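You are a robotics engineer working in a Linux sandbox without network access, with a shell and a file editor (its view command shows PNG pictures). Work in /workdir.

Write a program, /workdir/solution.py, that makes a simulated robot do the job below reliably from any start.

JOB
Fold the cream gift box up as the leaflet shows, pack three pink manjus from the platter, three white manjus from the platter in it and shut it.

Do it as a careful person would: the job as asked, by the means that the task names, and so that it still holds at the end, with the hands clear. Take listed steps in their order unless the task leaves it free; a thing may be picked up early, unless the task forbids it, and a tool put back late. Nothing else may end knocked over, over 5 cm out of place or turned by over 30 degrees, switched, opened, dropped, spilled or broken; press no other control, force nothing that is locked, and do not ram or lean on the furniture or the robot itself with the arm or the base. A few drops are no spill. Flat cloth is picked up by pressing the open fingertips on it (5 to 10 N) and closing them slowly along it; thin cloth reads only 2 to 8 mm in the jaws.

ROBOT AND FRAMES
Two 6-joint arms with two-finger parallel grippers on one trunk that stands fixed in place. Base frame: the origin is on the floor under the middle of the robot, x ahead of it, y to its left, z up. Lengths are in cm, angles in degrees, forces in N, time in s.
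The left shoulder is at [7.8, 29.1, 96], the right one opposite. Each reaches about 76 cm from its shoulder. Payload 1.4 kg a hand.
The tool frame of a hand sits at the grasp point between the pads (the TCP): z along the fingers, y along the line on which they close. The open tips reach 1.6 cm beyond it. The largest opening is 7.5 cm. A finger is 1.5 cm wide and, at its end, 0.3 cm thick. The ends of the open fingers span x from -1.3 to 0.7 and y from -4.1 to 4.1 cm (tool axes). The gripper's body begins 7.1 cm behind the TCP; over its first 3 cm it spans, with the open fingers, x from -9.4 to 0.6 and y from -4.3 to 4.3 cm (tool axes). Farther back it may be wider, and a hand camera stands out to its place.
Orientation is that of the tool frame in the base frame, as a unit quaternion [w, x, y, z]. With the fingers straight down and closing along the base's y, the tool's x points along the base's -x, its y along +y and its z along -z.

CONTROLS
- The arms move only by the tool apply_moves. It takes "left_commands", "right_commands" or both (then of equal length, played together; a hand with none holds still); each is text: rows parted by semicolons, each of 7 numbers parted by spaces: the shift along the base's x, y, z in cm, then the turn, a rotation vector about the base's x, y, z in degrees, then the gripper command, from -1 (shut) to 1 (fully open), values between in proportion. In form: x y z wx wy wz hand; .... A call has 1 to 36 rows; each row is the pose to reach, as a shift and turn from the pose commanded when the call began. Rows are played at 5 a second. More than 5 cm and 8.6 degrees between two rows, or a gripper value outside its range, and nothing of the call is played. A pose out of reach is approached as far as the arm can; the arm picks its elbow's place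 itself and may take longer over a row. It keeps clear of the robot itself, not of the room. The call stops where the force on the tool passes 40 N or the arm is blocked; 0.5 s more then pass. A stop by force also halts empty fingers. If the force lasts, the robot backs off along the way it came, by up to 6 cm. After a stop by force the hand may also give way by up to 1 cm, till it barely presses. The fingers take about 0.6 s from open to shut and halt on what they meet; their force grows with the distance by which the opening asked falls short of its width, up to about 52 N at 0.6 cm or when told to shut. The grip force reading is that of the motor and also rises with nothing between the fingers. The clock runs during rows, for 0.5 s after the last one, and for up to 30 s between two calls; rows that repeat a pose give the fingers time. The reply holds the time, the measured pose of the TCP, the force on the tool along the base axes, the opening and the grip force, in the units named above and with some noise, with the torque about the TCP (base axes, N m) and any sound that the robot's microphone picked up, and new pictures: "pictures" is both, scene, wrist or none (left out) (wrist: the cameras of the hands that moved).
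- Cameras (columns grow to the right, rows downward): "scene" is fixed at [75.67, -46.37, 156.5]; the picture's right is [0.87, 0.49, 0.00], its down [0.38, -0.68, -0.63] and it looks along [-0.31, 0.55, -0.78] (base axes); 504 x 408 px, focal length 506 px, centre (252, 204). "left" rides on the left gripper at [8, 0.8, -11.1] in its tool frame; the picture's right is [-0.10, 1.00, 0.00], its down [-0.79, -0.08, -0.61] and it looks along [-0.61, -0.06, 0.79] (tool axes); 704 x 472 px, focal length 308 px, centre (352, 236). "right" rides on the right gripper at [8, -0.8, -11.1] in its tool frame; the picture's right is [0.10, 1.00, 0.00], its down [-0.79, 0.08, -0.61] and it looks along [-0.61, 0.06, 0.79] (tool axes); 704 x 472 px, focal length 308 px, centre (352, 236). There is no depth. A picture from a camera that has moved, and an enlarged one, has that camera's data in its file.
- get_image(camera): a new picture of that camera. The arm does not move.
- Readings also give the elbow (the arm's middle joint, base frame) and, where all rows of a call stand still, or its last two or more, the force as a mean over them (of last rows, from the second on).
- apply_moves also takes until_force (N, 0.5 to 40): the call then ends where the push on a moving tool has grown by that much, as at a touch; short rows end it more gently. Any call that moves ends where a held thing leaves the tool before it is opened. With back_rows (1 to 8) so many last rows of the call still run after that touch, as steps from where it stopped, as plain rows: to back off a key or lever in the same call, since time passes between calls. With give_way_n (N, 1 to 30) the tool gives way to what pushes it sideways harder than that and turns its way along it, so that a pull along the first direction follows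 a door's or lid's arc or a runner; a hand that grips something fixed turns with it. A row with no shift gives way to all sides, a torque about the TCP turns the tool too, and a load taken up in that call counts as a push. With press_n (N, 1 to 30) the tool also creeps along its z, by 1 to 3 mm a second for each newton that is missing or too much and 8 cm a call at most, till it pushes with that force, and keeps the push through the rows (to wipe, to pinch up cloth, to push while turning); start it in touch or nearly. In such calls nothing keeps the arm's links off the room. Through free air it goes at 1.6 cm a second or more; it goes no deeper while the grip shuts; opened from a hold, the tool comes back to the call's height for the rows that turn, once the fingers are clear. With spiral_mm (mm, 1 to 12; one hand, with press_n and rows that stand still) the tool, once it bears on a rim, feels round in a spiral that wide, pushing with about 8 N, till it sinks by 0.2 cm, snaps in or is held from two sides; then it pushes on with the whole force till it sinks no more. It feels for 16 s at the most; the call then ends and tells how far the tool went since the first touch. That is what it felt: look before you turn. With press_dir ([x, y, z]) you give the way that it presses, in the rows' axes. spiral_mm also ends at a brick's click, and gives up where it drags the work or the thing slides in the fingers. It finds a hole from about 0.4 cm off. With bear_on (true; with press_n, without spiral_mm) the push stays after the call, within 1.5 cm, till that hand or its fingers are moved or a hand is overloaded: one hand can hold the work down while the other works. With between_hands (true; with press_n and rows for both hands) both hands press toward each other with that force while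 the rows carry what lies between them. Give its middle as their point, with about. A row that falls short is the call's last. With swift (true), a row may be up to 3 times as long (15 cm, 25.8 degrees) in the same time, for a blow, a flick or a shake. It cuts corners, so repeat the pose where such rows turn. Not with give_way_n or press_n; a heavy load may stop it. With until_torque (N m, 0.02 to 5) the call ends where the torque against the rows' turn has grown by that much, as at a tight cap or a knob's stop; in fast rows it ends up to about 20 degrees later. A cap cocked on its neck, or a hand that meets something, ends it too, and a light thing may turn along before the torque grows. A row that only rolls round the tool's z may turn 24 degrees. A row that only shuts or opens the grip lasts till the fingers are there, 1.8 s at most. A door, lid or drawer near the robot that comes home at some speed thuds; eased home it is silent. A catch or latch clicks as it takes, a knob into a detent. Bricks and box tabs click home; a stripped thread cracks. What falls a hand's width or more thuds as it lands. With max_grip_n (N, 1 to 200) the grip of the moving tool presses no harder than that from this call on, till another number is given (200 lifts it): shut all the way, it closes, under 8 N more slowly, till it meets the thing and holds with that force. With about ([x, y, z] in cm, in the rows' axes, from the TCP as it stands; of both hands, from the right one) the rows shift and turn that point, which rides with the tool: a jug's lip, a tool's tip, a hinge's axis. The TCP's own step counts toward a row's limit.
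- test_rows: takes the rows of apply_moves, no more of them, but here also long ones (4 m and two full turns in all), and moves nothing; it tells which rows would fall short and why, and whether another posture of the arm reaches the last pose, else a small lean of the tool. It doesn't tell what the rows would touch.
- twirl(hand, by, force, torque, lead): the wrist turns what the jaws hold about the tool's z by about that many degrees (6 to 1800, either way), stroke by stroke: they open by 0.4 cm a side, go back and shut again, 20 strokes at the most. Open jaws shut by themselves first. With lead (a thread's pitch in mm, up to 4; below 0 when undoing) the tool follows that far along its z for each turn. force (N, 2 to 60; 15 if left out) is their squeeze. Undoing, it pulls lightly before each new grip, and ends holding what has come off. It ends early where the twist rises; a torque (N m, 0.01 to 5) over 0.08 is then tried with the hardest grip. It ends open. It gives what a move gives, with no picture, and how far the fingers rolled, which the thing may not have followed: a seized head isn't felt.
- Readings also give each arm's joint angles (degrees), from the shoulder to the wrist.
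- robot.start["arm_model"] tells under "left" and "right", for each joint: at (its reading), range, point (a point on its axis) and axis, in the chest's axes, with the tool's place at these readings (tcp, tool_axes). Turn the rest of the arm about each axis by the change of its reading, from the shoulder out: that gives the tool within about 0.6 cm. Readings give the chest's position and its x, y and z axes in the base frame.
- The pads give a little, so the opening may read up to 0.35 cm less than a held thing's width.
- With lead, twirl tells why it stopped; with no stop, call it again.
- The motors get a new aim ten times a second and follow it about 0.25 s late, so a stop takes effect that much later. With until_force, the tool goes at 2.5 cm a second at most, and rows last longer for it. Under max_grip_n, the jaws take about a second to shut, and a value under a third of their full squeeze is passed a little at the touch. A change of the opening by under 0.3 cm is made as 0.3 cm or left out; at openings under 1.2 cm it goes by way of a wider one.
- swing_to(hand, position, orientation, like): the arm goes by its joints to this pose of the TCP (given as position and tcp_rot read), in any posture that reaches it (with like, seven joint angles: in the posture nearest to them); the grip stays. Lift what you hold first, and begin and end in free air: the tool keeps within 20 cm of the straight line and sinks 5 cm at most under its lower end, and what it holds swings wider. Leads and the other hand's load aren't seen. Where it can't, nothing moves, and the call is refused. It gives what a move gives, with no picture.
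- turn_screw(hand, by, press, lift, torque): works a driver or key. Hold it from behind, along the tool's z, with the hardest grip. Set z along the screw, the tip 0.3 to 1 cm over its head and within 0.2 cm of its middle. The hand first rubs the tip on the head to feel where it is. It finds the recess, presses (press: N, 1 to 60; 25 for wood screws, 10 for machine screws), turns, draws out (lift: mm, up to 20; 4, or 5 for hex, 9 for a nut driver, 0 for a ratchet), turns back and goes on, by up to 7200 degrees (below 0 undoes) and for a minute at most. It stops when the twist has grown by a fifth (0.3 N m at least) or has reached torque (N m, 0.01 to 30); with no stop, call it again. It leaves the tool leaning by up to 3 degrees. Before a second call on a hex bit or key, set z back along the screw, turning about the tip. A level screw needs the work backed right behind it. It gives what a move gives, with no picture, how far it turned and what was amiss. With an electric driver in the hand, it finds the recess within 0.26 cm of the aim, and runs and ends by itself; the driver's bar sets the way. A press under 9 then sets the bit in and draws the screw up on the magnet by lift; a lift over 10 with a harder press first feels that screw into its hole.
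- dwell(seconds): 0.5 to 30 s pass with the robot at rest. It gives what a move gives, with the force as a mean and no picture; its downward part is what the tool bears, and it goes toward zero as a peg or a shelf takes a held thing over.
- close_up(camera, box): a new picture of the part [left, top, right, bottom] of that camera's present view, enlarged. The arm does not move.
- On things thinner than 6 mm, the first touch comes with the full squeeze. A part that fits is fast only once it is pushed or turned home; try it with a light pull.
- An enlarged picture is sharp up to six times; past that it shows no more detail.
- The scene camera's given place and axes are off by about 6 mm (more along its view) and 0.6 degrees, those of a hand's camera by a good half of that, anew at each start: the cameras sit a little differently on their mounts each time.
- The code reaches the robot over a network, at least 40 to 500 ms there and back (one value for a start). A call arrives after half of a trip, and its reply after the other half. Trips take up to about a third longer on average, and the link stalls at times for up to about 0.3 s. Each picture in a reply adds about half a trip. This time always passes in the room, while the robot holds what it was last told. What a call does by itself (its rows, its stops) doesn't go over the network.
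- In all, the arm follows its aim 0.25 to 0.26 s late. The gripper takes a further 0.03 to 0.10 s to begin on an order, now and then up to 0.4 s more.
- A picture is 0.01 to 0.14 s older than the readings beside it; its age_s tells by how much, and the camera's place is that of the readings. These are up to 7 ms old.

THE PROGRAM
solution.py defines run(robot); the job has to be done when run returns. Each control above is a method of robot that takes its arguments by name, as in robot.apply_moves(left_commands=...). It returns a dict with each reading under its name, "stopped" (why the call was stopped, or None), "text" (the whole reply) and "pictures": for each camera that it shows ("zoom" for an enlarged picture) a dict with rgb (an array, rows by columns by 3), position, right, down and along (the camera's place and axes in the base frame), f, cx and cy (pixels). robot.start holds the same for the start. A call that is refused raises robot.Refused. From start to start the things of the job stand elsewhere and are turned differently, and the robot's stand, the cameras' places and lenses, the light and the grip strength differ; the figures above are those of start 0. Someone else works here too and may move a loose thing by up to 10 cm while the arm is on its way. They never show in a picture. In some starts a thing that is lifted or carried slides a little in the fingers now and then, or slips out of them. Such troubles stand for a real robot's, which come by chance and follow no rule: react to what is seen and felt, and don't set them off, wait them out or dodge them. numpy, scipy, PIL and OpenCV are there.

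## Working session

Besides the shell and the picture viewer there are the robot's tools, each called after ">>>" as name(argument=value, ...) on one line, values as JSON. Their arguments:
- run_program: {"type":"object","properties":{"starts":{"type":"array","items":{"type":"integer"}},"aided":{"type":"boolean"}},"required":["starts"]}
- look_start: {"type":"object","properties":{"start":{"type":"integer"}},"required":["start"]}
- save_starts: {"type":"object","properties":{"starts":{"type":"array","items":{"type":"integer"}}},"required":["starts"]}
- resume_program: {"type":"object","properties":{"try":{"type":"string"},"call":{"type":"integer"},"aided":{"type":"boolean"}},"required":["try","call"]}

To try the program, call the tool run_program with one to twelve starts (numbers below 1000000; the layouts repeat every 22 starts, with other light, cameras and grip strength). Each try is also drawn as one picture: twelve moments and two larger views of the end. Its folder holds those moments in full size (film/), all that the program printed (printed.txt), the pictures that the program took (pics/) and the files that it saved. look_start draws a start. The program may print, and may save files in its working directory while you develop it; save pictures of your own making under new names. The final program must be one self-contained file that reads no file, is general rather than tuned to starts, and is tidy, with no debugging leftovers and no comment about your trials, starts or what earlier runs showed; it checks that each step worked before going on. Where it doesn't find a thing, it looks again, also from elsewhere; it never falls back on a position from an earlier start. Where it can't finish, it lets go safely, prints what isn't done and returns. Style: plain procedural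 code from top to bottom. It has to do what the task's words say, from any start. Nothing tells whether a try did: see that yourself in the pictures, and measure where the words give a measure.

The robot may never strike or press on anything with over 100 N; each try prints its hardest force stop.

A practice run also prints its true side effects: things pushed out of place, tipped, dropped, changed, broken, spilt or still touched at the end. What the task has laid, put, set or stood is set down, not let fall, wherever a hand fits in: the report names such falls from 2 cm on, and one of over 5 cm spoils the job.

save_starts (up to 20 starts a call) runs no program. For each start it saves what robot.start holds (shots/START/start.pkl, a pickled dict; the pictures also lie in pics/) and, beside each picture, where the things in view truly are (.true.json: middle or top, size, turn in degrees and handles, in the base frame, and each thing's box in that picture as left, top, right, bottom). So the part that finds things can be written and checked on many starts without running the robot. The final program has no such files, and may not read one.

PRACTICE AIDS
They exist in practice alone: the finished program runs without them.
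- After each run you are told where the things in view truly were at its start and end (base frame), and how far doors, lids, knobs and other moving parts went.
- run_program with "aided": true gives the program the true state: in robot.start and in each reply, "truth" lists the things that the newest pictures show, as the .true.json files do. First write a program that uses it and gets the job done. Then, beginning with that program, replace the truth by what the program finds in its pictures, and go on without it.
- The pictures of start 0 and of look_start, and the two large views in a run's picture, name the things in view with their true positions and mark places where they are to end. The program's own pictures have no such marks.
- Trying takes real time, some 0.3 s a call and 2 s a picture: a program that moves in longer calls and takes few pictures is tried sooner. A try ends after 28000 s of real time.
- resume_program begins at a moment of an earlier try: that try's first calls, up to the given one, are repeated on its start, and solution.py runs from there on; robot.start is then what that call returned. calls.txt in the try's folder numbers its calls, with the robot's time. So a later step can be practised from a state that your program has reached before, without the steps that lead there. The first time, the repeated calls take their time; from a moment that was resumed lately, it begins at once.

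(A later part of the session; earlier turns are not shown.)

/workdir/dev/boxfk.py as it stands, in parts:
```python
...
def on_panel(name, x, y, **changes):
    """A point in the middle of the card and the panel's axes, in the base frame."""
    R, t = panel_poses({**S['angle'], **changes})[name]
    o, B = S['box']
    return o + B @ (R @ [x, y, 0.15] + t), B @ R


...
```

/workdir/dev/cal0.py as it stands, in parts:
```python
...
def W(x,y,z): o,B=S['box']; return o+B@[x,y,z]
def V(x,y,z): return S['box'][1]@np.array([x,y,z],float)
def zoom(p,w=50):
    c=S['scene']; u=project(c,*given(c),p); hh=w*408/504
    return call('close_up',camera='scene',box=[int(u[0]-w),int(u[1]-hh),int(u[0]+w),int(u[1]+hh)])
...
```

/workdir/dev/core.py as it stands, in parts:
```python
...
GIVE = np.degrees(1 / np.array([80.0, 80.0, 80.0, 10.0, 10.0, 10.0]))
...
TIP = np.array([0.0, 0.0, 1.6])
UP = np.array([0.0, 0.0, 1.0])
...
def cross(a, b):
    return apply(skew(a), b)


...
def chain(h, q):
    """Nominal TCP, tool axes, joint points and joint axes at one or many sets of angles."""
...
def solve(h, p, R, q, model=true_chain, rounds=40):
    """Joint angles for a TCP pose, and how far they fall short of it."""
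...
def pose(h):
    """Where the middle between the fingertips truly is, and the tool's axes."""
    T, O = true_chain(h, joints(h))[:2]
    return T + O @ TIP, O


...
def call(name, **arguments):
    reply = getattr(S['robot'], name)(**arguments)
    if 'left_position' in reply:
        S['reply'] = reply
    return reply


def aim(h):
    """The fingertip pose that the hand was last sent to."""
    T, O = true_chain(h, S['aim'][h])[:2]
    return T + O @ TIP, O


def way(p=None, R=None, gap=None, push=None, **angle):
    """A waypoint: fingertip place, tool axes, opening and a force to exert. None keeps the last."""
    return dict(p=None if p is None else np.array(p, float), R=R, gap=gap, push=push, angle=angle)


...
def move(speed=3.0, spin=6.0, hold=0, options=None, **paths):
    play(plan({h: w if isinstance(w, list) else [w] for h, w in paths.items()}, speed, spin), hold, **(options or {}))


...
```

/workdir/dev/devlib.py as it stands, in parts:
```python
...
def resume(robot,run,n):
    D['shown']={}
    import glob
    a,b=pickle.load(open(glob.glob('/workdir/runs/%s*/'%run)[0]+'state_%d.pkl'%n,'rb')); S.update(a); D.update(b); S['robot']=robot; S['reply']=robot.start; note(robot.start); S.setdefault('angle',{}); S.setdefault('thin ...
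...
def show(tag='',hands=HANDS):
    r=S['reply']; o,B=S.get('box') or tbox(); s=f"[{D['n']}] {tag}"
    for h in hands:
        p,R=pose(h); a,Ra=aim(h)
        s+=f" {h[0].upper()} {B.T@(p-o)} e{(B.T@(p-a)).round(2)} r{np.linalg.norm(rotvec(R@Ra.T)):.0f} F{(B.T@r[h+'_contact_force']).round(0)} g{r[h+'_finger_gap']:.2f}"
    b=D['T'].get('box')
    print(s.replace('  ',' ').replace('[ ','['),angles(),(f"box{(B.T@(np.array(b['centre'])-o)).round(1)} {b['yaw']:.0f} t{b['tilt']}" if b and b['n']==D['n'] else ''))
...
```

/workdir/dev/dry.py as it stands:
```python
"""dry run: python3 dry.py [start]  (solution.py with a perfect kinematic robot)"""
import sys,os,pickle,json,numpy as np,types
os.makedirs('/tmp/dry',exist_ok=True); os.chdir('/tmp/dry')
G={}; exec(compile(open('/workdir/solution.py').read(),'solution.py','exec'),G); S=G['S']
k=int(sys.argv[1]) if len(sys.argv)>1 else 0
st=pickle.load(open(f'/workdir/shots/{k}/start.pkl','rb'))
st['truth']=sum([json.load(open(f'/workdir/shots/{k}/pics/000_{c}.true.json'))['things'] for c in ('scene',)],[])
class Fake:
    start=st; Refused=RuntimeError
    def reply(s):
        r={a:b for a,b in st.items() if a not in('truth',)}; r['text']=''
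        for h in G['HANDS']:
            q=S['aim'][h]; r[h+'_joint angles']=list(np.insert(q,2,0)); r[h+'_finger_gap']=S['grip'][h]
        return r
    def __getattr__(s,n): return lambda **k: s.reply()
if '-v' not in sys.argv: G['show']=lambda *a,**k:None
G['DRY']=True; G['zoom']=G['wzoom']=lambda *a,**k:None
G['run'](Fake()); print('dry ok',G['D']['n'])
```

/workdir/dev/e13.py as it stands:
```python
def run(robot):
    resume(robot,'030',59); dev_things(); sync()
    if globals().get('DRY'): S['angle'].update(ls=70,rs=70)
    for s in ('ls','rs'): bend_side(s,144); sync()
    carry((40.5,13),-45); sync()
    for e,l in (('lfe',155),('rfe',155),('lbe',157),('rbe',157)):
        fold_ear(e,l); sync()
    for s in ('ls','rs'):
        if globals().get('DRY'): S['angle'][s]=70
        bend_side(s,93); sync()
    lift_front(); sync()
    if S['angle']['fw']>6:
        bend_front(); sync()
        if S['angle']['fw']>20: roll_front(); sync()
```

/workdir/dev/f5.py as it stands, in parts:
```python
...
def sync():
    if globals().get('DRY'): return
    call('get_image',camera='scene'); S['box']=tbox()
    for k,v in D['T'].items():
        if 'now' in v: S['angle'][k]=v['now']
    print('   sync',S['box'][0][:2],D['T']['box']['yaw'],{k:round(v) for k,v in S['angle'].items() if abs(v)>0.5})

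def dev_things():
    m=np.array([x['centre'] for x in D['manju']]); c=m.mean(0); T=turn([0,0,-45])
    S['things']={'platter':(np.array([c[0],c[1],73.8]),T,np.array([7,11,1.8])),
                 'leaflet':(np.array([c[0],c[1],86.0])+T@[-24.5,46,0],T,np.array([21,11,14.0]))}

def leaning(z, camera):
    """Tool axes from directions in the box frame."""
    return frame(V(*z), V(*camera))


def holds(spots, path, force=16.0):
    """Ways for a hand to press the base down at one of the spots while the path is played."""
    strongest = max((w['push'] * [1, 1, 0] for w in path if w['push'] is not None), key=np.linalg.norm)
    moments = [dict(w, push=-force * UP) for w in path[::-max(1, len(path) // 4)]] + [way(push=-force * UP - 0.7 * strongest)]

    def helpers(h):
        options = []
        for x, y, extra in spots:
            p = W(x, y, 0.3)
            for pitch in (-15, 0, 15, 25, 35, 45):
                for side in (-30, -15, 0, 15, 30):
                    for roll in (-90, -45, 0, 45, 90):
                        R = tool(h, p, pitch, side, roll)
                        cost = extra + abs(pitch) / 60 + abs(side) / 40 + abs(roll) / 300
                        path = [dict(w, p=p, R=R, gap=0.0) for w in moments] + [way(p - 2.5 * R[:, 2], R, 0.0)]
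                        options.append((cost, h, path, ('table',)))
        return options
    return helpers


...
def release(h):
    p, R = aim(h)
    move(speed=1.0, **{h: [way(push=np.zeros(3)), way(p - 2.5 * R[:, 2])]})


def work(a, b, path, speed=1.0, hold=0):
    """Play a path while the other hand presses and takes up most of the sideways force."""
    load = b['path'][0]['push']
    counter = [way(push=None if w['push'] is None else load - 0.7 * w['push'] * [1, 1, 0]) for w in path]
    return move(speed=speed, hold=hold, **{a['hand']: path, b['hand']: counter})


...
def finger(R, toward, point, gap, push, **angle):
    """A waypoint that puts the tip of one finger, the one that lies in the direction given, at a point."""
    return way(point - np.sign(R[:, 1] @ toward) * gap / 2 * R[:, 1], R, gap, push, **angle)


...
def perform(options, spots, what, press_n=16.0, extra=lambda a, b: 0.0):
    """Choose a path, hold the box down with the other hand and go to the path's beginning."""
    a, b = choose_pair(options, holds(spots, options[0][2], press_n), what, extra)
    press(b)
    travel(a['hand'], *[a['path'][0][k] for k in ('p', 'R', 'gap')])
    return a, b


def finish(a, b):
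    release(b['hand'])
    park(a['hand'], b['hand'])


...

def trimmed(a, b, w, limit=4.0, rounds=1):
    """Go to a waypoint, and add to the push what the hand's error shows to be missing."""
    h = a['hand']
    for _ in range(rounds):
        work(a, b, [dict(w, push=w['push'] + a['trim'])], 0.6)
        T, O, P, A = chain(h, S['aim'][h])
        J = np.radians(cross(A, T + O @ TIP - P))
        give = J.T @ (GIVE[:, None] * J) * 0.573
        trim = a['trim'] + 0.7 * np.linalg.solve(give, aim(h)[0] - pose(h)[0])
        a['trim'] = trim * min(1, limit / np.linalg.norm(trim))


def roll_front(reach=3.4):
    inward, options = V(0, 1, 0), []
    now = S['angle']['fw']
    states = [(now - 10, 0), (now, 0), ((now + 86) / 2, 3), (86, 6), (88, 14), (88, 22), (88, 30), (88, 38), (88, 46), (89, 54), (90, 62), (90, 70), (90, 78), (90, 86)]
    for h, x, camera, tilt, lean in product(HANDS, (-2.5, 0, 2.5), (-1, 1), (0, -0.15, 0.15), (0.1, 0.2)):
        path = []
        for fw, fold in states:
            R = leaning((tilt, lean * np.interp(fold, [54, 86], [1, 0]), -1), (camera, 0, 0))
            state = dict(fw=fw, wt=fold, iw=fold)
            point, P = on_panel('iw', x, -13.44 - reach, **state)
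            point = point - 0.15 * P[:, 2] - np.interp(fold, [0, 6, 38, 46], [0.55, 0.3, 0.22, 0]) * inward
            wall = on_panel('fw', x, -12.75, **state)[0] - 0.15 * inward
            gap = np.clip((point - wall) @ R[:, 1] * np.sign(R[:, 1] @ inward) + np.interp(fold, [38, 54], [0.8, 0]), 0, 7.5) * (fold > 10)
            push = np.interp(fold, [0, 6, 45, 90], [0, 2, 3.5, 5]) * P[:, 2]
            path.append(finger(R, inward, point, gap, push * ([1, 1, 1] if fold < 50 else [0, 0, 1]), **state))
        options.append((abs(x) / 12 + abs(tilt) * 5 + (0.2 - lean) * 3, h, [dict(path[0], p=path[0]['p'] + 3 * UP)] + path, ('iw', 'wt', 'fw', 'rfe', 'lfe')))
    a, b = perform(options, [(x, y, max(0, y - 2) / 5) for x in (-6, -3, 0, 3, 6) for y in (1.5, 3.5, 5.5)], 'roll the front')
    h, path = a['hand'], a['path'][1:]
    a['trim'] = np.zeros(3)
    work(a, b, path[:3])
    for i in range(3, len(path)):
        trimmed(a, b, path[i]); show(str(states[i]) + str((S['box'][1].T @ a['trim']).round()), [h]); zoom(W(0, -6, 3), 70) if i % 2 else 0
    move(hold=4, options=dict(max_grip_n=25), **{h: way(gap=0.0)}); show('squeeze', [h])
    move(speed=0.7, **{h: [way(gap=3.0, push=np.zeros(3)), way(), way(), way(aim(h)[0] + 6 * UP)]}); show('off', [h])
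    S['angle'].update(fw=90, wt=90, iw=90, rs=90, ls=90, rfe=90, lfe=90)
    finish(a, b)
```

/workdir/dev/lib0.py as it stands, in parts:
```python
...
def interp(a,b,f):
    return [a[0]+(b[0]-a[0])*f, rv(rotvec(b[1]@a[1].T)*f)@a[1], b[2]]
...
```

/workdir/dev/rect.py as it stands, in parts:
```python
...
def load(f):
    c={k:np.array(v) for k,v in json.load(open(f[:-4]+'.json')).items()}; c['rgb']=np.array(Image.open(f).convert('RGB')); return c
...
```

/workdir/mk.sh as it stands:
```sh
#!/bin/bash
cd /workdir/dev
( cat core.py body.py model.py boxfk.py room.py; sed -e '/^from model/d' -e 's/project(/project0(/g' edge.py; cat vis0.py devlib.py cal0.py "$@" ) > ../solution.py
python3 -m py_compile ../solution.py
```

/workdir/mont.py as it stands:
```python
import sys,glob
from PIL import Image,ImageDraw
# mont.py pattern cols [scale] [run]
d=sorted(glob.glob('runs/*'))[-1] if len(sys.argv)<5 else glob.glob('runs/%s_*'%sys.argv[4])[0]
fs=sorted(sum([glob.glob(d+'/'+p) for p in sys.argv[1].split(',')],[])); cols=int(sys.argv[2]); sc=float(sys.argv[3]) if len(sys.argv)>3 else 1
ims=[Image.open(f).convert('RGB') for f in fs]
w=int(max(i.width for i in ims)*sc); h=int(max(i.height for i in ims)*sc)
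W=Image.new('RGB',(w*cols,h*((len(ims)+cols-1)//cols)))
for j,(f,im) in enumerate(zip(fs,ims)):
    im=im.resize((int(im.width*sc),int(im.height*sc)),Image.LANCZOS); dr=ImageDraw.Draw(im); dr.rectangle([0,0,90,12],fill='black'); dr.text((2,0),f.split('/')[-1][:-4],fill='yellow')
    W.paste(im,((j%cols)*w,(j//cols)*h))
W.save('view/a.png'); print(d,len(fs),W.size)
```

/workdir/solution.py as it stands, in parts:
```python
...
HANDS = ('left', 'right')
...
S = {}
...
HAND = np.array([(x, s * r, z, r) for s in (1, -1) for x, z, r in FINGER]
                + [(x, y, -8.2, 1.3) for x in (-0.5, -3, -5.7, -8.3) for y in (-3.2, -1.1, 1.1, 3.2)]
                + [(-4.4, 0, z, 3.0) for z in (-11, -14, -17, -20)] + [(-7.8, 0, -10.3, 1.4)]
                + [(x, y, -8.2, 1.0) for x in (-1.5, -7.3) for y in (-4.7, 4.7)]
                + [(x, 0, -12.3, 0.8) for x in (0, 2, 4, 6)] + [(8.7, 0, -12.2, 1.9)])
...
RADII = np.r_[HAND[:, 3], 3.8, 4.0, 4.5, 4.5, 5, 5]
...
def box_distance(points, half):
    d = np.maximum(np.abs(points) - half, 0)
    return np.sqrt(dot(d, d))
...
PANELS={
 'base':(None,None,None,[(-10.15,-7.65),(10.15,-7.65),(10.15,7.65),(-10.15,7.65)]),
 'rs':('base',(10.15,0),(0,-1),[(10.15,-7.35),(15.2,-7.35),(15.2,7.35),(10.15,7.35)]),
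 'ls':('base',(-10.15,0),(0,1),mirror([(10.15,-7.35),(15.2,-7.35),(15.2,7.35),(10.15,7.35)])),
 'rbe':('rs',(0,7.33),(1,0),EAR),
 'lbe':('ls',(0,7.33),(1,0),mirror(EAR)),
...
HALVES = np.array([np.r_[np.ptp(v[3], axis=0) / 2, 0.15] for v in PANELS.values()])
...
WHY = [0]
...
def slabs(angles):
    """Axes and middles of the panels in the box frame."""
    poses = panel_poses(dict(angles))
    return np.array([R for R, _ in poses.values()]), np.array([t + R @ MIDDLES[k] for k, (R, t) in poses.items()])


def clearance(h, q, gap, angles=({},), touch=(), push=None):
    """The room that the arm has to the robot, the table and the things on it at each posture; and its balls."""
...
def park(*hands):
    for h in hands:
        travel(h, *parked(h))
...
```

```bash
cd /workdir; grep -v '^ >' runs/039_start0/printed.txt | head -32 | cut -c1-170; python3 mont.py 'pics/*zoom.png' 3 1 039; sed -n 165,177p runs/039_start0/calls.txt
```

```text
   sync [38.6 13. ] -44.0 {'ls': 68, 'lfe': -1, 'rfe': -1, 'lbe': -1, 'rs': 73}
[64] over L [-4.27 0.17 2.52] e[-0.06 0.17 -0. ] r1 F[-7. -1. 8.] g6.51 lfe=-7 ls=138 lbe=-7 rs=73 box[0.  0.  0.1] -44 t0
   sync [38.6 13. ] -44.0 {'ls': 82, 'lfe': -1, 'rfe': -1, 'lbe': -1, 'rs': 73, 'rbe': -1}
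[74] over R [4.07 -6.03 2.75] e[-0.14 -0.03 0.23] r0 F[4. 1. 7.] g6.49 lfe=-1 ls=77 rfe=-8 lbe=-1 rs=139 box[0.1 0.1 0.1] -44 t0
   sync [38.8 13. ] -44.0 {'ls': 76, 'lfe': -1, 'lbe': -1, 'rs': 83, 'rbe': -1}
[82] grip L [-10.95 -0.37  3.03] e[-0.07 -0.37 -0.08] r1 F[1. -0. 2.] g0.22 ls=73 box[-0.1  0.1  0.2] -44 t0
[83] moved L [-11.08 -0.41  3.09] e[-0.19 -0.41 -0.22] r1 F[-0. -1. 0.] g0.22  box[-0.1 -0.1  0.2] -45 t0
   sync [40.4 13. ] -45.0 {'ls': 74, 'lfe': -1, 'lbe': -1, 'rs': 83, 'rbe': -1}
[90] half L [-7.02 -10.53  2.96] e[-0.39 -0.41 -0.14] r2 F[-3. -4. 2.] g0.00 lfe=50 ls=92 rfe=-0 rs=83 box[0.  0.  0.1] -45 t0
[91] over L [-8.82 -5.17 3.17] e[-0.96 -1.11 -0.21] r3 F[-1. -1. 2.] g0.00 lfe=160 ls=69 box[0.3 0.3 0.1] -46 t0
[93] back L [-6.45 -10.05  6.66] e[0.18 0.07 0.07] r1 F[-0. 0. -2.] g0.00 lfe=96 box[0.3 0.3 0.1] -46 t0
   sync [40.8 13. ] -46.0 {'ls': 69, 'lfe': 96, 'lbe': -1, 'rs': 83}
[101] half R [5.8 -8.18 2.65] e[-0.15 0.67 0.19] r1 F[1. -3. 0.] g0.00 rfe=82 rs=88 box[0.  0.  0.1] -46 t0
[102] over R [8.68 -3.61 3.36] e[0.26 0.21 0.03] r1 F[-1. 0. 0.] g0.00 rfe=153 rs=70 box[0.  0.  0.1] -46 t0
[104] back R [5.96 -8.85 6.07] e[0.01 0.  0.1 ] r0 F[-0. 0. -1.] g0.00 rfe=91 box[0.  0.  0.1] -46 t0
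   sync [40.8 13. ] -46.0 {'ls': 69, 'lfe': 96, 'rfe': 91, 'lbe': -1, 'rs': 70}
[112] half L [-6.45 8.38 3.6 ] e[0.13 -0.3  0.19] r1 F[1. 3. 1.] g0.00 ls=79 lbe=83 box[0.  0.  0.1] -46 t0
[113] over L [-8.59 3.88 3.32] e[-0.18 0.05 0.05] r1 F[1. 2. 1.] g0.00 ls=73 lbe=163 box[0.  0.  0.1] -46 t0
[115] back L [-6.54 8.72 6.89] e[0.03 0.04 -0.02] r1 F[0. 1. -1.] g0.00 ls=71 lbe=97 box[0.  0.  0.1] -46 t0
   sync [40.8 13.1] -46.0 {'ls': 71, 'lfe': 96, 'rfe': 91, 'lbe': 97, 'rs': 70}
[123] half L [6.85 9.61 3.46] e[0.05 -0.55 0.1 ] r1 F[2. 1. -0.] g0.00 rs=92 rbe=80 box[0.  0.  0.2] -46 t0
[124] over L [9.26 3.37 3.3 ] e[0.55 -0.29 0.17] r1 F[-2. 0. 1.] g0.00 rs=73 rbe=164 box[0.  0.  0.2] -46 t0
[126] back L [6.96 10.17 6.9 ] e[0.16 0.02 0.05] r1 F[-1. 0. -1.] g0.00 rbe=98 box[0.  0.  0.2] -46 t0
   sync [40.8 13.1] -46.0 {'ls': 71, 'lfe': 96, 'rfe': 91, 'lbe': 97, 'rs': 73, 'rbe': 98}
[134] over L [-6.88 0.06 3.8 ] e[-0.01 0.06 -0.03] r1 F[-3. 0. -0.] g6.49 ls=92 box[0.  0.  0.1] -46 t0
   sync [40.8 13.1] -46.0 {'ls': 83, 'lfe': 96, 'rfe': 91, 'lbe': 97, 'rs': 73, 'rbe': 98}
[144] over L [6.81 -0.18 3.55] e[-0.07 -0.18 -0.28] r1 F[5. 1. -2.] g6.49 ls=83 rs=92 box[0.  0.  0.1] -46 t0
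   travel score left -0.9
   sync [40.8 13.1] -46.0 {'ls': 83, 'lfe': 96, 'rfe': 91, 'lbe': 97, 'rs': 84, 'rbe': 98}
[154] in R [6.11 -15.6  0.3 ] e[-0.37 -0.1  0.06] r2 F[9. -0. 4.] g6.58 rs=84 box[0.  0.  0.1] -46 t0
[155] up R [5.89 -14.93  5.07] e[-0.66 -0.77 -0.19] r2 F[7. -3. -2.] g6.56 fw=31 wt=4 iw=2 box[ 0.1 -0.1  0.1] -49 t0
   sync [40.8 12.9] -49.0 {'ls': 83, 'lfe': 96, 'rfe': 91, 'lbe': 97, 'iw': 1, 'rs': 84, 'fw': 11, 'wt': 1, 'rbe': 98}
runs/039_start0 6 (1512, 816)
165 585.9 s apply_moves
166 589.7 s dwell
167 593.9 s apply_moves
168 596.8 s apply_moves
169 600.8 s apply_moves
170 605.2 s apply_moves
171 605.5 s get_image
172 612.9 s apply_moves
173 616.1 s apply_moves
174 620.6 s apply_moves
175 623.2 s apply_moves
176 625.4 s apply_moves
177 625.7 s close_up
```

View /workdir/view/a.png

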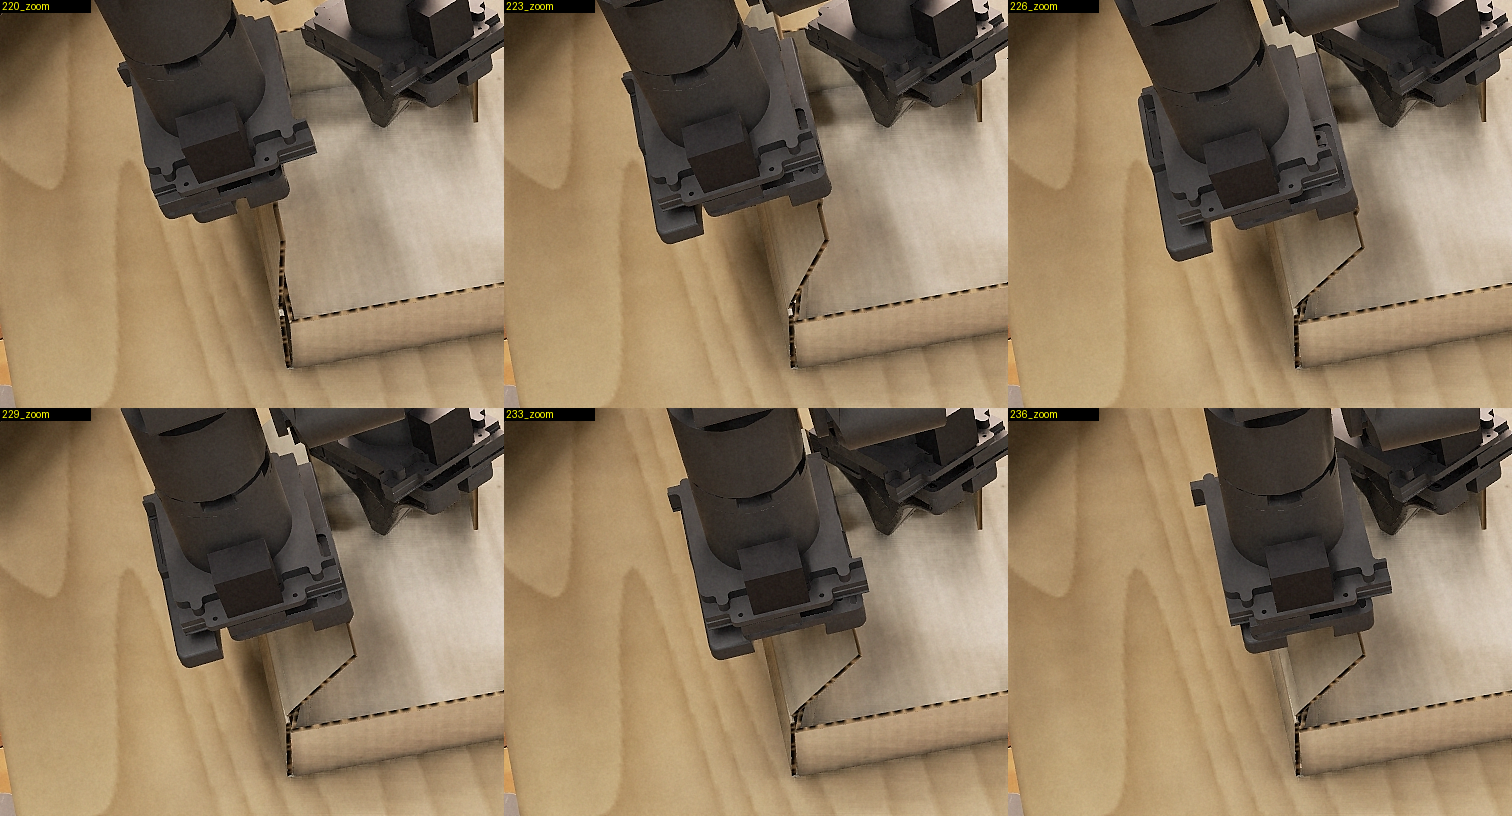

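```bash
cd /workdir/dev; cat > an9.py <<'E'
import pickle,json,glob,numpy as np
G={}; exec(open('/workdir/solution.py').read(),G); globals().update({k:v for k,v in G.items() if not k.startswith('__')})
a,b=pickle.load(open('/workdir/runs/039_start0/state_185.pkl','rb')); S.update(a)
for h in HANDS:
    r,f=clearance(h,b['meas'][h][None],0.0 if h=='left' else 3.8,[dict(fw=92,wt=33,iw=11)],('table',) if h=='left' else ('iw',)); print(h,r,WHY)
E
python3 an9.py
```

```text
left [-0.55] [(np.float64(-0.5525729363869154), 'iw')]
right [1.92] [(np.float64(1.9215298542927741), 'wt')]
```

```bash
cd /workdir/dev; python3 - <<'E'
s=open('f5.py').read()
s=s.replace("for w in path[::-max(1, len(path) // 4)]] +","for w, v in zip(path, path[1:] + [way()]) if w['angle'] != v['angle']] +")
s=s.replace("for y in (1.5, 3.5, 5.5)], 'roll","for y in (2, 4, 5.5)], 'roll")
open('f5.py','w').write(s)
E
cat > e14.py <<'E'
def run(robot):
    resume(robot,'039',171); dev_things(); sync()
    roll_front(); sync()
E
cd ..; ./mk.sh f5.py e14.py; cd dev; time OMP_NUM_THREADS=1 python3 dry.py 2>&1 | cut -c1-200
```

```text
 > roll the front r c0.0 base1.1 p[ -0. -15.  9.] z[ 0.  0.2 -1. ] x[-1. -0. -0.] l c0.4 lbe1.3 p[-3. 2. 0.] z[ 0.1 -0.2 -1. ] x[-0.9 -0.5 -0. ] apart 1.5
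dry ok 191
real	0m7.049s
user	0m6.388s
sys	0m0.659s
```

>>> resume_program(try="039_start0", call=171, aided=true)

```text
start 0: the program crashed; ended at 653 s after 24 calls; force stops 0; side effects: bun box is still touched; bun box front is still touched; bun box roll is still touched; bun box inner is still touched; picture: runs/040_start0/film.png
truly, at the start (base frame, cm): cream gift box middle [40.8, 15.8, 72.1], turned -46.0 degrees; pink manju middle [63.1, 0.9, 74.2], turned -45.0 degrees; cream gift box inside top [40.9, 16.0, 72.3], turned -46.0 degrees; pink manju middle [57.6, -4.6, 74.2], turned -45.0 degrees; pink manju middle [52.1, -10.1, 74.2], turned -45.0 degrees; white manju middle [57.8, -15.8, 74.2], turned -45.0 degrees; white manju middle [63.3, -10.2, 74.2], turned -45.0 degrees; white manju middle [68.8, -4.7, 74.2], turned -45.0 degrees; cream gift box left front ear middle [24.6, 17.9, 72.1], turned to -0.0 degrees (shut 90.0, open 0.0); cream gift box front wall middle [33.4, 8.8, 72.1], turned to -0.0 degrees (shut 90.0, open 0.0); cream gift box wall top middle [31.3, 6.8, 72.1], turned to -0.0 degrees (shut 90.0, open 0.0); cream gift box left side middle [32.0, 25.0, 72.1], turned to 0.0 degrees (shut 90.0, open 0.0); cream gift box inner wall middle [29.3, 4.8, 72.1], turned to -0.0 degrees (shut 90.0, open 0.0); cream gift box right front ear middle [42.2, -0.4, 72.1], turned to -0.0 degrees (shut 90.0, open 0.0); cream gift box left back ear middle [39.3, 32.1, 72.1], turned to 0.0 degrees (shut 90.0, open 0.0); cream gift box back wall middle [48.2, 22.9, 72.1], turned to -0.0 degrees (shut 90.0, open 0.0)
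truly, at the end (base frame, cm): cream gift box middle [40.8, 12.9, 72.1], turned -49.0 degrees; pink manju middle [63.1, 0.9, 74.2], turned -45.0 degrees; cream gift box inside top [40.9, 13.0, 72.3], turned -49.0 degrees; pink manju middle [57.6, -4.6, 74.2], turned -45.0 degrees; pink manju middle [52.1, -10.1, 74.2], turned -45.0 degrees; white manju middle [57.8, -15.8, 74.2], turned -45.0 degrees; white manju middle [63.3, -10.2, 74.2], turned -45.0 degrees; white manju middle [68.8, -4.7, 74.2], turned -45.0 degrees; cream gift box wall top middle [35.3, 8.0, 77.5], turned to 48.4 degrees (shut 90.0, open 0.0); cream gift box inner wall middle [36.9, 9.5, 76.2], turned to 78.8 degrees (shut 90.0, open 0.0); cream gift box front wall middle [35.0, 7.8, 74.7], turned to 90.7 degrees (shut 90.0, open 0.0); cream gift box left back ear middle [41.1, 23.1, 74.9], turned to 97.2 degrees (shut 90.0, open 0.0); cream gift box left side middle [34.0, 20.6, 74.7], turned to 86.7 degrees (shut 90.0, open 0.0); cream gift box left front ear middle [30.6, 13.8, 74.9], turned to 95.6 degrees (shut 90.0, open 0.0); cream gift box right front ear middle [40.3, 2.6, 74.9], turned to 95.1 degrees (shut 90.0, open 0.0); cream gift box back wall middle [48.5, 19.6, 72.1], turned to 0.0 degrees (shut 90.0, open 0.0)
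truly, parts that move: cream gift box left front ear turns from 90 (shut) to 0 (open) degrees: -0 at the start, -8.7 to 161.6 on the way, 95.6 at the end; cream gift box front wall turns from 90 (shut) to 0 (open) degrees: -0 at the start, -0 to 92.3 on the way, 90.7 at the end; cream gift box wall top turns from 90 (shut) to 0 (open) degrees: -0 at the start, -0 to 64.3 on the way, 48.4 at the end; cream gift box left side turns from 90 (shut) to 0 (open) degrees: 0 at the start, 0 to 138.8 on the way, 86.7 at the end; cream gift box inner wall turns from 90 (shut) to 0 (open) degrees: -0 at the start, -0 to 78.8 on the way, 78.8 at the end; cream gift box right front ear turns from 90 (shut) to 0 (open) degrees: -0 at the start, -11.6 to 154 on the way, 95.1 at the end; cream gift box left back ear turns from 90 (shut) to 0 (open) degrees: 0 at the start, -8.6 to 163.8 on the way, 97.2 at the end; cream gift box back wall turns from 90 (shut) to 0 (open) degrees: -0 at the start, -0.5 to 0.3 on the way, 0 at the end
r0 F[-1. -7. 3.] g3.63 lfe=105 wt=13 iw=11 rfe=106 box[0.  0.  0.1] -49 t0
[182] (88, 30)[0. -0. -1.] R [-0.09 -6.87 7.59] e[-0.09 0.17 0.22] r1 F[0. -4. 4.] g4.29 lfe=108 fw=92 wt=31 iw=13 rfe=110 box[0.  0.  0.1] -49 t0
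[183] (88, 38)[0. -0. -2.] R [-0.06 -6.31 6.75] e[-0.06 0.37 0.32] r1 F[-0. -2. 4.] g4.60 wt=46 box[0.  0.  0.1] -49 t0
[185] (88, 46)[0. -0. -2.] R [-0.07 -6.01 5.69] e[-0.07 0.13 0.23] r1 F[-0. -4. 5.] g4.60 lfe=105 wt=62 rfe=107 box[0.  0.  0.1] -49 t0
[186] (89, 54)[-0. 1. -4.] R [-0.04 -5.59 5.35] e[-0.04 0.19 0.91] r1 F[-1. -5. 9.] g3.83 wt=64 ls=84 iw=17 rfe=105 box[0.  0.  0.1] -49 t0
[188] (90, 62)[-0. 1. -4.] R [-0.13 -5.62 5.24] e[-0.13 0.21 1.7 ] r1 F[1. -6. 13.] g3.56 iw=21 box[0.  0.  0.1] -49 t0
[189] (90, 70)[-1. 1. -4.] R [0.04 -5.81 5.16] e[0.04 0.31 2.32] r1 F[2. -7. 16.] g3.01 wt=60 iw=31 box[0.  0.  0.1] -49 t0
[191] (90, 78)[-1. 1. -4.] R [-0.19 -6.05 5.06] e[-0.19 0.5  2.77] r2 F[2. -6. 16.] g2.55 lfe=104 wt=53 ls=85 iw=44 rfe=104 box[0.  0.  0.1] -49 t0
[192] (90, 86)[-0. 1. -4.] R [-0.27 -6.45 4.98] e[-0.27 0.62 3.03] r2 F[2. -5. 15.] g1.96 lfe=101 fw=91 wt=40 iw=68 rfe=101 box[-0.1  0.1  0.1] -49 t0
[194] squeeze R [-0.03 -6.61 5. ] e[-0.03 0.45 3.05] r2 F[2. -5. 17.] g1.45 lfe=98 wt=42 ls=86 iw=78 rfe=98 box[-0.1  0.1  0.1] -49 t0
   # 195 right hand out of reach, approached as far as the arm can: row 1 (row 1: the arm would meet the other arm; short by 0.5 cm and 0.0 degrees)
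Traceback (most recent call last):
  File "solution.py", line 960, in run
    roll_front(); sync()
    ~~~~~~~~~~^^
  File "solution.py", line 955, in roll_front
    move(speed=0.7, **{h: [way(gap=3.0, push=np.zeros(3)), way(), way(), way(aim(h)[0] + 6 * UP)]}); show('off', [h])
    ~~~~^^^^^^^^^^^^^^^^^^^^^^^^^^^^^^^^^^^^^^^^^^^^^^^^^^^^^^^^^^^^^^^^^^^^^^^^^^^^^^^^^^^^^^^^^^^
  File "solution.py", line 240, in move
    play(plan({h: w if isinstance(w, list) else [w] for h, w in paths.items()}, speed, spin), hold, **(options or {}))
    ~~~~^^^^^^^^^^^^^^^^^^^^^^^^^^^^^^^^^^^^^^^^^^^^^^^^^^^^^^^^^^^^^^^^^^^^^^^^^^^^^^^^^^^^^^^^^^^^^^^^^^^^^^^^^^^^^^
  File "solution.py", line 236, in play
    raise Trouble('the move ended early: %s' % (reply['stopped'] or 'out of reach'))
<run_path>.Trouble: the move ended early: out of reach
```

```bash
cd /workdir/dev; python3 - <<'E'
s=open('f5.py').read()
i=s.index('def trimmed')
s=s[:i]+'''def trimmed(a, b, w, limit=8.0, within=0.45):
    """Go to a waypoint, adding to the push what the hand's error shows to be missing. Tells whether it got there."""
    h = a['hand']
    for _ in range(5):
        work(a, b, [dict(w, push=w['push'] + a['trim'])], 0.6)
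        T, O, P, A = chain(h, S['aim'][h])
        J, error = np.radians(cross(A, T + O @ TIP - P)), aim(h)[0] - pose(h)[0]
        trim = a['trim'] + 0.7 * np.linalg.solve(0.573 * J.T @ (GIVE[:, None] * J), error)
        a['trim'] = trim * min(1, limit / max(np.linalg.norm(trim), 1e-6))
        if np.linalg.norm(error) < within:
            return True
    return False


def roll_front(reach=3.9):
    inward, options = V(0, 1, 0), []
    now = S['angle']['fw']
    states = [(now - 10, 0, 0, 0), (now, 0, 0, 0), ((now + 86) / 2, 3, 3, 1), (85, 6, 6, 1.5), (87, 14, 11, 2), (87, 30, 13, 2.5), (87, 46, 13, 3), (88, 60, 14, 4),
              (88, 62, 25, 6), (88, 58, 42, 7), (88, 54, 59, 8), (88, 52, 75, 8), (89, 52, 90, 8), (89, 56, 100, 8)]
    for h, x, camera, tilt, lean in product(HANDS, (-2.5, 0, 2.5), (-1, 1), (0, -0.15, 0.15), (0.1, 0.2)):
        path = []
        for fw, wt, iw, force in states:
            R = leaning((tilt, lean * np.interp(wt + iw, [100, 150], [1, 0]), -1), (camera, 0, 0))
            state = dict(fw=fw, wt=wt, iw=iw)
            point, P = on_panel('iw', x, -13.44 - reach, **state)
            point = point - 0.15 * P[:, 2] - np.interp(wt + iw, [0, 12, 76, 92], [0.55, 0.3, 0.22, 0]) * inward
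            wall = on_panel('fw', x, -12.75, **state)[0] - 0.15 * inward
            gap = np.clip((point - wall) @ R[:, 1] * np.sign(R[:, 1] @ inward) + np.interp(wt + iw, [70, 100], [0.8, 0]), 0, 7.5) * (wt > 10)
            path.append(finger(R, inward, point, gap, force * P[:, 2] * ([1, 1, 1] if wt + iw < 90 else [0, 0, 1]), **state))
        options.append((abs(x) / 12 + abs(tilt) * 5 + (0.2 - lean) * 3, h, [dict(path[0], p=path[0]['p'] + 3 * UP)] + path, ('iw', 'wt', 'fw', 'rfe', 'lfe')))
    a, b = perform(options, [(x, y, max(0, y - 2) / 5) for x in (-6, -3, 0, 3, 6) for y in (2, 4, 5.5)], 'roll the front')
    h, path = a['hand'], a['path'][1:]
    a['trim'] = np.zeros(3)
    work(a, b, path[:3])
    for i in range(3, len(path)):
        ok = trimmed(a, b, path[i]); show(str(states[i][:3]) + str((S['box'][1].T @ a['trim']).round()), [h]) if i > 5 else 0
    move(hold=4, options=dict(max_grip_n=25), **{h: way(gap=0.0, push=-5 * UP)}); show('squeeze', [h]); zoom(W(3, -6, 3), 70)
    call('dwell', seconds=5); sync()
    move(speed=0.7, **{h: [way(push=np.zeros(3)), way(gap=3.0), way(), way(), way(aim(h)[0] + 6 * UP)]}); show('off', [h])
    S['angle'].update(fw=90, wt=90, iw=90, rs=90, ls=90, rfe=90, lfe=90)
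    finish(a, b); zoom(W(3, -6, 3), 70)
'''
open('f5.py','w').write(s)
E
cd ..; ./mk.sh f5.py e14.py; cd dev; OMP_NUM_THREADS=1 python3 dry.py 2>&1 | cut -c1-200
```

```text
 > roll the front r c0.2 base1.4 p[ 2. -16.  9.] z[ 0.  0.2 -1. ] x[-1. -0. -0.] l c0.2 iw1.4 p[-6. 2. 0.] z[ 0.2 0.1 -1. ] x[-0.8 -0.5 -0.3] apart 1.4
dry ok 192
```

>>> resume_program(try="039_start0", call=171, aided=true)

```text
start 0: the program ran to its end; ended at 684 s after 41 calls; force stops 0; side effects: none; picture: runs/041_start0/film.png
truly, at the start (base frame, cm): cream gift box middle [40.8, 15.8, 72.1], turned -46.0 degrees; pink manju middle [63.1, 0.9, 74.2], turned -45.0 degrees; cream gift box inside top [40.9, 16.0, 72.3], turned -46.0 degrees; pink manju middle [57.6, -4.6, 74.2], turned -45.0 degrees; pink manju middle [52.1, -10.1, 74.2], turned -45.0 degrees; white manju middle [57.8, -15.8, 74.2], turned -45.0 degrees; white manju middle [63.3, -10.2, 74.2], turned -45.0 degrees; white manju middle [68.8, -4.7, 74.2], turned -45.0 degrees; cream gift box left front ear middle [24.6, 17.9, 72.1], turned to -0.0 degrees (shut 90.0, open 0.0); cream gift box front wall middle [33.4, 8.8, 72.1], turned to -0.0 degrees (shut 90.0, open 0.0); cream gift box wall top middle [31.3, 6.8, 72.1], turned to -0.0 degrees (shut 90.0, open 0.0); cream gift box left side middle [32.0, 25.0, 72.1], turned to 0.0 degrees (shut 90.0, open 0.0); cream gift box inner wall middle [29.3, 4.8, 72.1], turned to -0.0 degrees (shut 90.0, open 0.0); cream gift box right front ear middle [42.2, -0.4, 72.1], turned to -0.0 degrees (shut 90.0, open 0.0); cream gift box left back ear middle [39.3, 32.1, 72.1], turned to 0.0 degrees (shut 90.0, open 0.0); cream gift box back wall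 middle [48.2, 22.9, 72.1], turned to -0.0 degrees (shut 90.0, open 0.0)
truly, at the end (base frame, cm): cream gift box middle [40.8, 12.9, 72.2], turned -49.0 degrees; pink manju middle [63.1, 0.9, 74.2], turned -45.0 degrees; cream gift box inside top [40.9, 13.0, 72.3], turned -49.0 degrees; pink manju middle [57.6, -4.6, 74.2], turned -45.0 degrees; pink manju middle [52.1, -10.1, 74.2], turned -45.0 degrees; white manju middle [57.8, -15.8, 74.2], turned -45.0 degrees; white manju middle [63.3, -10.2, 74.2], turned -45.0 degrees; white manju middle [68.8, -4.7, 74.2], turned -45.0 degrees; cream gift box left lid wing middle [48.3, 35.0, 72.2], turned to 0.0 degrees (shut 90.0, open 0.0); cream gift box left side middle [33.9, 20.7, 74.7], turned to 82.8 degrees (shut 90.0, open 0.0); cream gift box left back ear middle [40.9, 23.2, 75.0], turned to 97.2 degrees (shut 90.0, open 0.0); cream gift box back wall middle [48.5, 19.6, 72.2], turned to 0.0 degrees (shut 90.0, open 0.0); cream gift box lid middle [55.7, 26.0, 72.2], turned to -0.0 degrees (shut 90.0, open 0.0); cream gift box right front ear middle [40.2, 2.3, 75.0], turned to 87.8 degrees (shut 90.0, open 0.0); cream gift box wall top middle [32.8, 5.8, 76.6], turned to 49.1 degrees (shut 90.0, open 0.0); cream gift box inner wall middle [34.4, 7.3, 78.2], turned to 45.5 degrees (shut 90.0, open 0.0)
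truly, parts that move: cream gift box left front ear turns from 90 (shut) to 0 (open) degrees: -0 at the start, -0 to 106.5 on the way, 90.5 at the end; cream gift box front wall turns from 90 (shut) to 0 (open) degrees: -0 at the start, -0 to 92.2 on the way, 53 at the end; cream gift box wall top turns from 90 (shut) to 0 (open) degrees: -0 at the start, -0 to 87.9 on the way, 49.1 at the end; cream gift box left side turns from 90 (shut) to 0 (open) degrees: 0 at the start, 0 to 89 on the way, 82.8 at the end; cream gift box inner wall turns from 90 (shut) to 0 (open) degrees: -0 at the start, -0 to 79.2 on the way, 45.5 at the end; cream gift box right front ear turns from 90 (shut) to 0 (open) degrees: -0 at the start, -0 to 108.7 on the way, 87.8 at the end; cream gift box left back ear turns from 90 (shut) to 0 (open) degrees: 0 at the start, 0 to 97.2 on the way, 97.2 at the end; cream gift box back wall turns from 90 (shut) to 0 (open) degrees: -0 at the start, -0 to -0 on the way, 0 at the end
   sync [40.8 12.8] -49.0 {'ls': 83, 'lfe': 96, 'rfe': 91, 'lbe': 97, 'iw': 1, 'rs': 84, 'fw': 46, 'wt': 1, 'rbe': 98}
 > roll the front r c0.2 base1.4 p[ 2. -16.  9.] z[ 0.  0.2 -1. ] x[-1. -0. -0.] l c0.2 iw1.4 p[-6. 2. 0.] z[ 0.2 0.1 -1. ] x[-0.8 -0.5 -0.3] apart 1.4
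[184] (87, 46, 13)[1. -1. -2.] R [2.47 -6.7  7.77] e[-0.03 0.2  0.19] r1 F[-1. -2. 5.] g4.84 lfe=106 fw=92 wt=33 iw=13 rfe=109 box[-0.1  0.1  0.1] -49 t0
[189] (88, 60, 14)[1. -3. 3.] R [2.54 -6.18 5.5 ] e[0.04 0.14 -0.96] r0 F[-1. 2. 3.] g5.13 lfe=96 fw=90 wt=53 iw=31 rfe=96 box[-0.1  0.1  0.1] -49 t0
[192] (88, 62, 25)[1. -2. 3.] R [2.54 -6.27 5.42] e[0.04 -0.4 -0.17] r1 F[-1. 3. 3.] g5.13 fw=89 wt=55 rfe=94 box[-0.1  0.1  0.1] -49 t0
[193] (88, 58, 42)[1. -1. 3.] R [2.56 -5.84 4.8 ] e[0.06 -0.25 0.01] r1 F[-2. -1. 4.] g4.47 lfe=100 fw=91 wt=58 ls=84 iw=36 rfe=97 box[-0.1  0.1  0.1] -49 t0
[195] (88, 54, 59)[1. -1. 1.] R [2.54 -5.77 4.25] e[0.04 -0.09 0.14] r0 F[-1. -3. 7.] g4.18 lfe=99 wt=55 ls=86 iw=50 rs=85 box[-0.1  0.1  0.1] -49 t0
[197] (88, 52, 75)[1. -1. 3.] R [2.51 -5.96 3.04] e[0.01 -0.06 -0.37] r1 F[0. 2. 5.] g3.78 lfe=94 wt=73 ls=88 iw=56 rfe=94 rs=88 box[-0.1  0.1  0.1] -49 t0
[198] (89, 52, 90)[1. -1. 2.] R [2.55 -6.28 2.85] e[0.05 -0.06 0.16] r0 F[-1. -2. 2.] g3.19 lfe=90 fw=88 wt=79 iw=59 rfe=90 box[-0.1  0.1  0.1] -49 t0
[202] (89, 56, 100)[-0. -0. -2.] R [2.48 -6.5  2.22] e[-0.02 0.14 0.05] r1 F[0. 1. 4.] g2.42 wt=88 ls=89 iw=66 rs=89 box[-0.1  0.1  0.1] -49 t0
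[203] squeeze R [2.46 -6.72 2.06] e[-0.04 -0.08 -0.12] r0 F[0. -4. 6.] g1.85 fw=90 wt=87 iw=76 box[-0.1  0.1  0.1] -49 t0
   sync [40.8 12.9] -49.0 {'ls': 89, 'lfe': 90, 'rfe': 90, 'lbe': 97, 'iw': 79, 'rs': 89, 'fw': 90, 'wt': 84, 'rbe': 98}
[207] off R [2.56 -6.87 8.01] e[-0.01 -0.16 -0.17] r1 F[1. -3. -1.] g2.97 fw=53 wt=49 ls=83 iw=46 rfe=88 rs=84 box[0.  0.  0.1] -49 t0
   sync [40.8 12.9] -49.0 {'ls': 83, 'lfe': 90, 'rfe': 88, 'lbe': 97, 'iw': 46, 'rs': 84, 'fw': 53, 'wt': 49, 'rbe': 98}
```

```bash
cd /workdir/dev; cat > an9.py <<'E'
import pickle,json,glob,numpy as np
G={}; exec(open('/workdir/solution.py').read(),G); globals().update({k:v for k,v in G.items() if not k.startswith('__')})
for n in (184,186,187,188,189):
  a,b=pickle.load(open('/workdir/runs/041_start0/state_%d.pkl'%n,'rb')); S.update(a)
  st={k:b['T'][k]['now'] for k in ('fw','wt','iw')}; o,B=S['box']; print(n,st)
  for h in HANDS:
    for q in (b['meas'][h],S['aim'][h]):
      r,f=clearance(h,q[None],S['grip'][h],[st],('table',) if h=='left' else ('iw',))
      R,t=slabs(tuple({**S['angle'],**st}.items())); i=list(PANELS).index('iw'); d=box_distance(((f[0,0]-o)@B-t[i])@R[i],HALVES[i])-RADII; j=d.argmin()
      print('  ',h,r,WHY,j,HAND[j],(f[0,0,j]-o)@B, d[j].round(2))
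E
python3 an9.py
cat > e15.py <<'E'
def run(robot):
    resume(robot,'041',203); h='right'
    move(hold=5, options=dict(max_grip_n=200), **{h: way(gap=0.0, push=np.zeros(3))}); show('full', [h]); sync()
    move(hold=3, **{h: way(push=4*UP)}); show('pull', [h]); sync()
    move(hold=3, **{h: way(push=-6*UP)}); show('down', [h]); sync()
    move(speed=0.7, **{h: [way(push=np.zeros(3)), way(gap=3.0), way(), way(), way(aim(h)[0] + 6 * UP)]}); show('off', [h])
    release('left'); park('right','left'); sync(); zoom(W(3, -6, 3), 70)
E
cd ..; ./mk.sh f5.py e15.py
```

```text
184 {'fw': 92.2, 'wt': 32.9, 'iw': 13.3}
   left [-0.29] [(np.float64(-0.28545965930553385), 'iw')] 51 [-1.5 -4.7 -8.2  1. ] [-4.86 -3.14  9.98] -0.29
   left [0.13] [(np.float64(0.13089398057239277), 'iw')] 51 [-1.5 -4.7 -8.2  1. ] [-4.62 -2.62 10.15] 0.13
   right [2.39] [(np.float64(2.3928404646435038), 'wt')] 0 [0.45 0.11 1.45 0.11] [ 2.14 -4.25  8.42] -0.11
   right [2.47] [(np.float64(2.4699069350912466), 'wt')] 0 [0.45 0.11 1.45 0.11] [ 2.05 -4.46  8.22] -0.11
186 {'fw': 92.0, 'wt': 35.8, 'iw': 12.7}
   left [-0.31] [(np.float64(-0.31432103175118686), 'iw')] 30 [-0.5 -3.2 -8.2  1.3] [-6.44 -2.4   9.69] -0.31
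   left [0.18] [(np.float64(0.18046139343376622), 'iw')] 51 [-1.5 -4.7 -8.2  1. ] [-4.62 -2.62 10.15] 0.18
   right [2.38] [(np.float64(2.3755058078911784), 'wt')] 0 [0.45 0.11 1.45 0.11] [ 2.17 -4.08  8.18] -0.11
   right [1.45] [(np.float64(1.4520397879863232), 'wt')] 2 [0.3  0.25 0.   0.25] [ 2.2  -3.87  8.57] -0.25
187 {'fw': 91.3, 'wt': 52.2, 'iw': 36.3}
   left [1.04] [(np.float64(1.0433756836310943), 'iw')] 25 [-0.5 -1.2 -5.9  1.2] [-6.93 -0.37  7.47] 1.04
   left [1.62] [(np.float64(1.6236599273460113), 'iw')] 25 [-0.5 -1.2 -5.9  1.2] [-6.67  0.24  7.67] 1.62
   right [0.81] [(np.float64(0.8146504081538637), 'fw')] 0 [0.45 0.11 1.45 0.11] [ 2.18 -3.39  5.76] -0.11
   right [1.41] [(np.float64(1.4086322729605587), 'wt')] 0 [0.45 0.11 1.45 0.11] [ 2.05 -3.73  7.12] 1.19
188 {'fw': 91.2, 'wt': 52.7, 'iw': 36.1}
   left [1.07] [(np.float64(1.0726637072237983), 'iw')] 25 [-0.5 -1.2 -5.9  1.2] [-6.9  -0.35  7.46] 1.07
   left [1.64] [(np.float64(1.6418534277094137), 'iw')] 25 [-0.5 -1.2 -5.9  1.2] [-6.67  0.24  7.67] 1.64
   right [0.81] [(np.float64(0.8080098491533949), 'fw')] 1 [-0.4   0.11  1.45  0.11] [ 2.98 -3.38  5.83] -0.09
   right [1.4] [(np.float64(1.4011286779098222), 'wt')] 0 [0.45 0.11 1.45 0.11] [ 2.05 -3.73  7.12] 1.21
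189 {'fw': 90.4, 'wt': 52.6, 'iw': 30.9}
   left [0.88] [(np.float64(0.8765849094151255), 'iw')] 25 [-0.5 -1.2 -5.9  1.2] [-6.94 -0.26  7.45] 0.88
   left [1.42] [(np.float64(1.4202807342634014), 'iw')] 25 [-0.5 -1.2 -5.9  1.2] [-6.67  0.24  7.67] 1.42
   right [0.93] [(np.float64(0.9313874106015473), 'fw')] 0 [0.45 0.11 1.45 0.11] [ 2.23 -3.56  6.17] -0.11
   right [1.34] [(np.float64(1.337125235996908), 'wt')] 0 [0.45 0.11 1.45 0.11] [ 2.05 -3.73  7.12] 0.84
```

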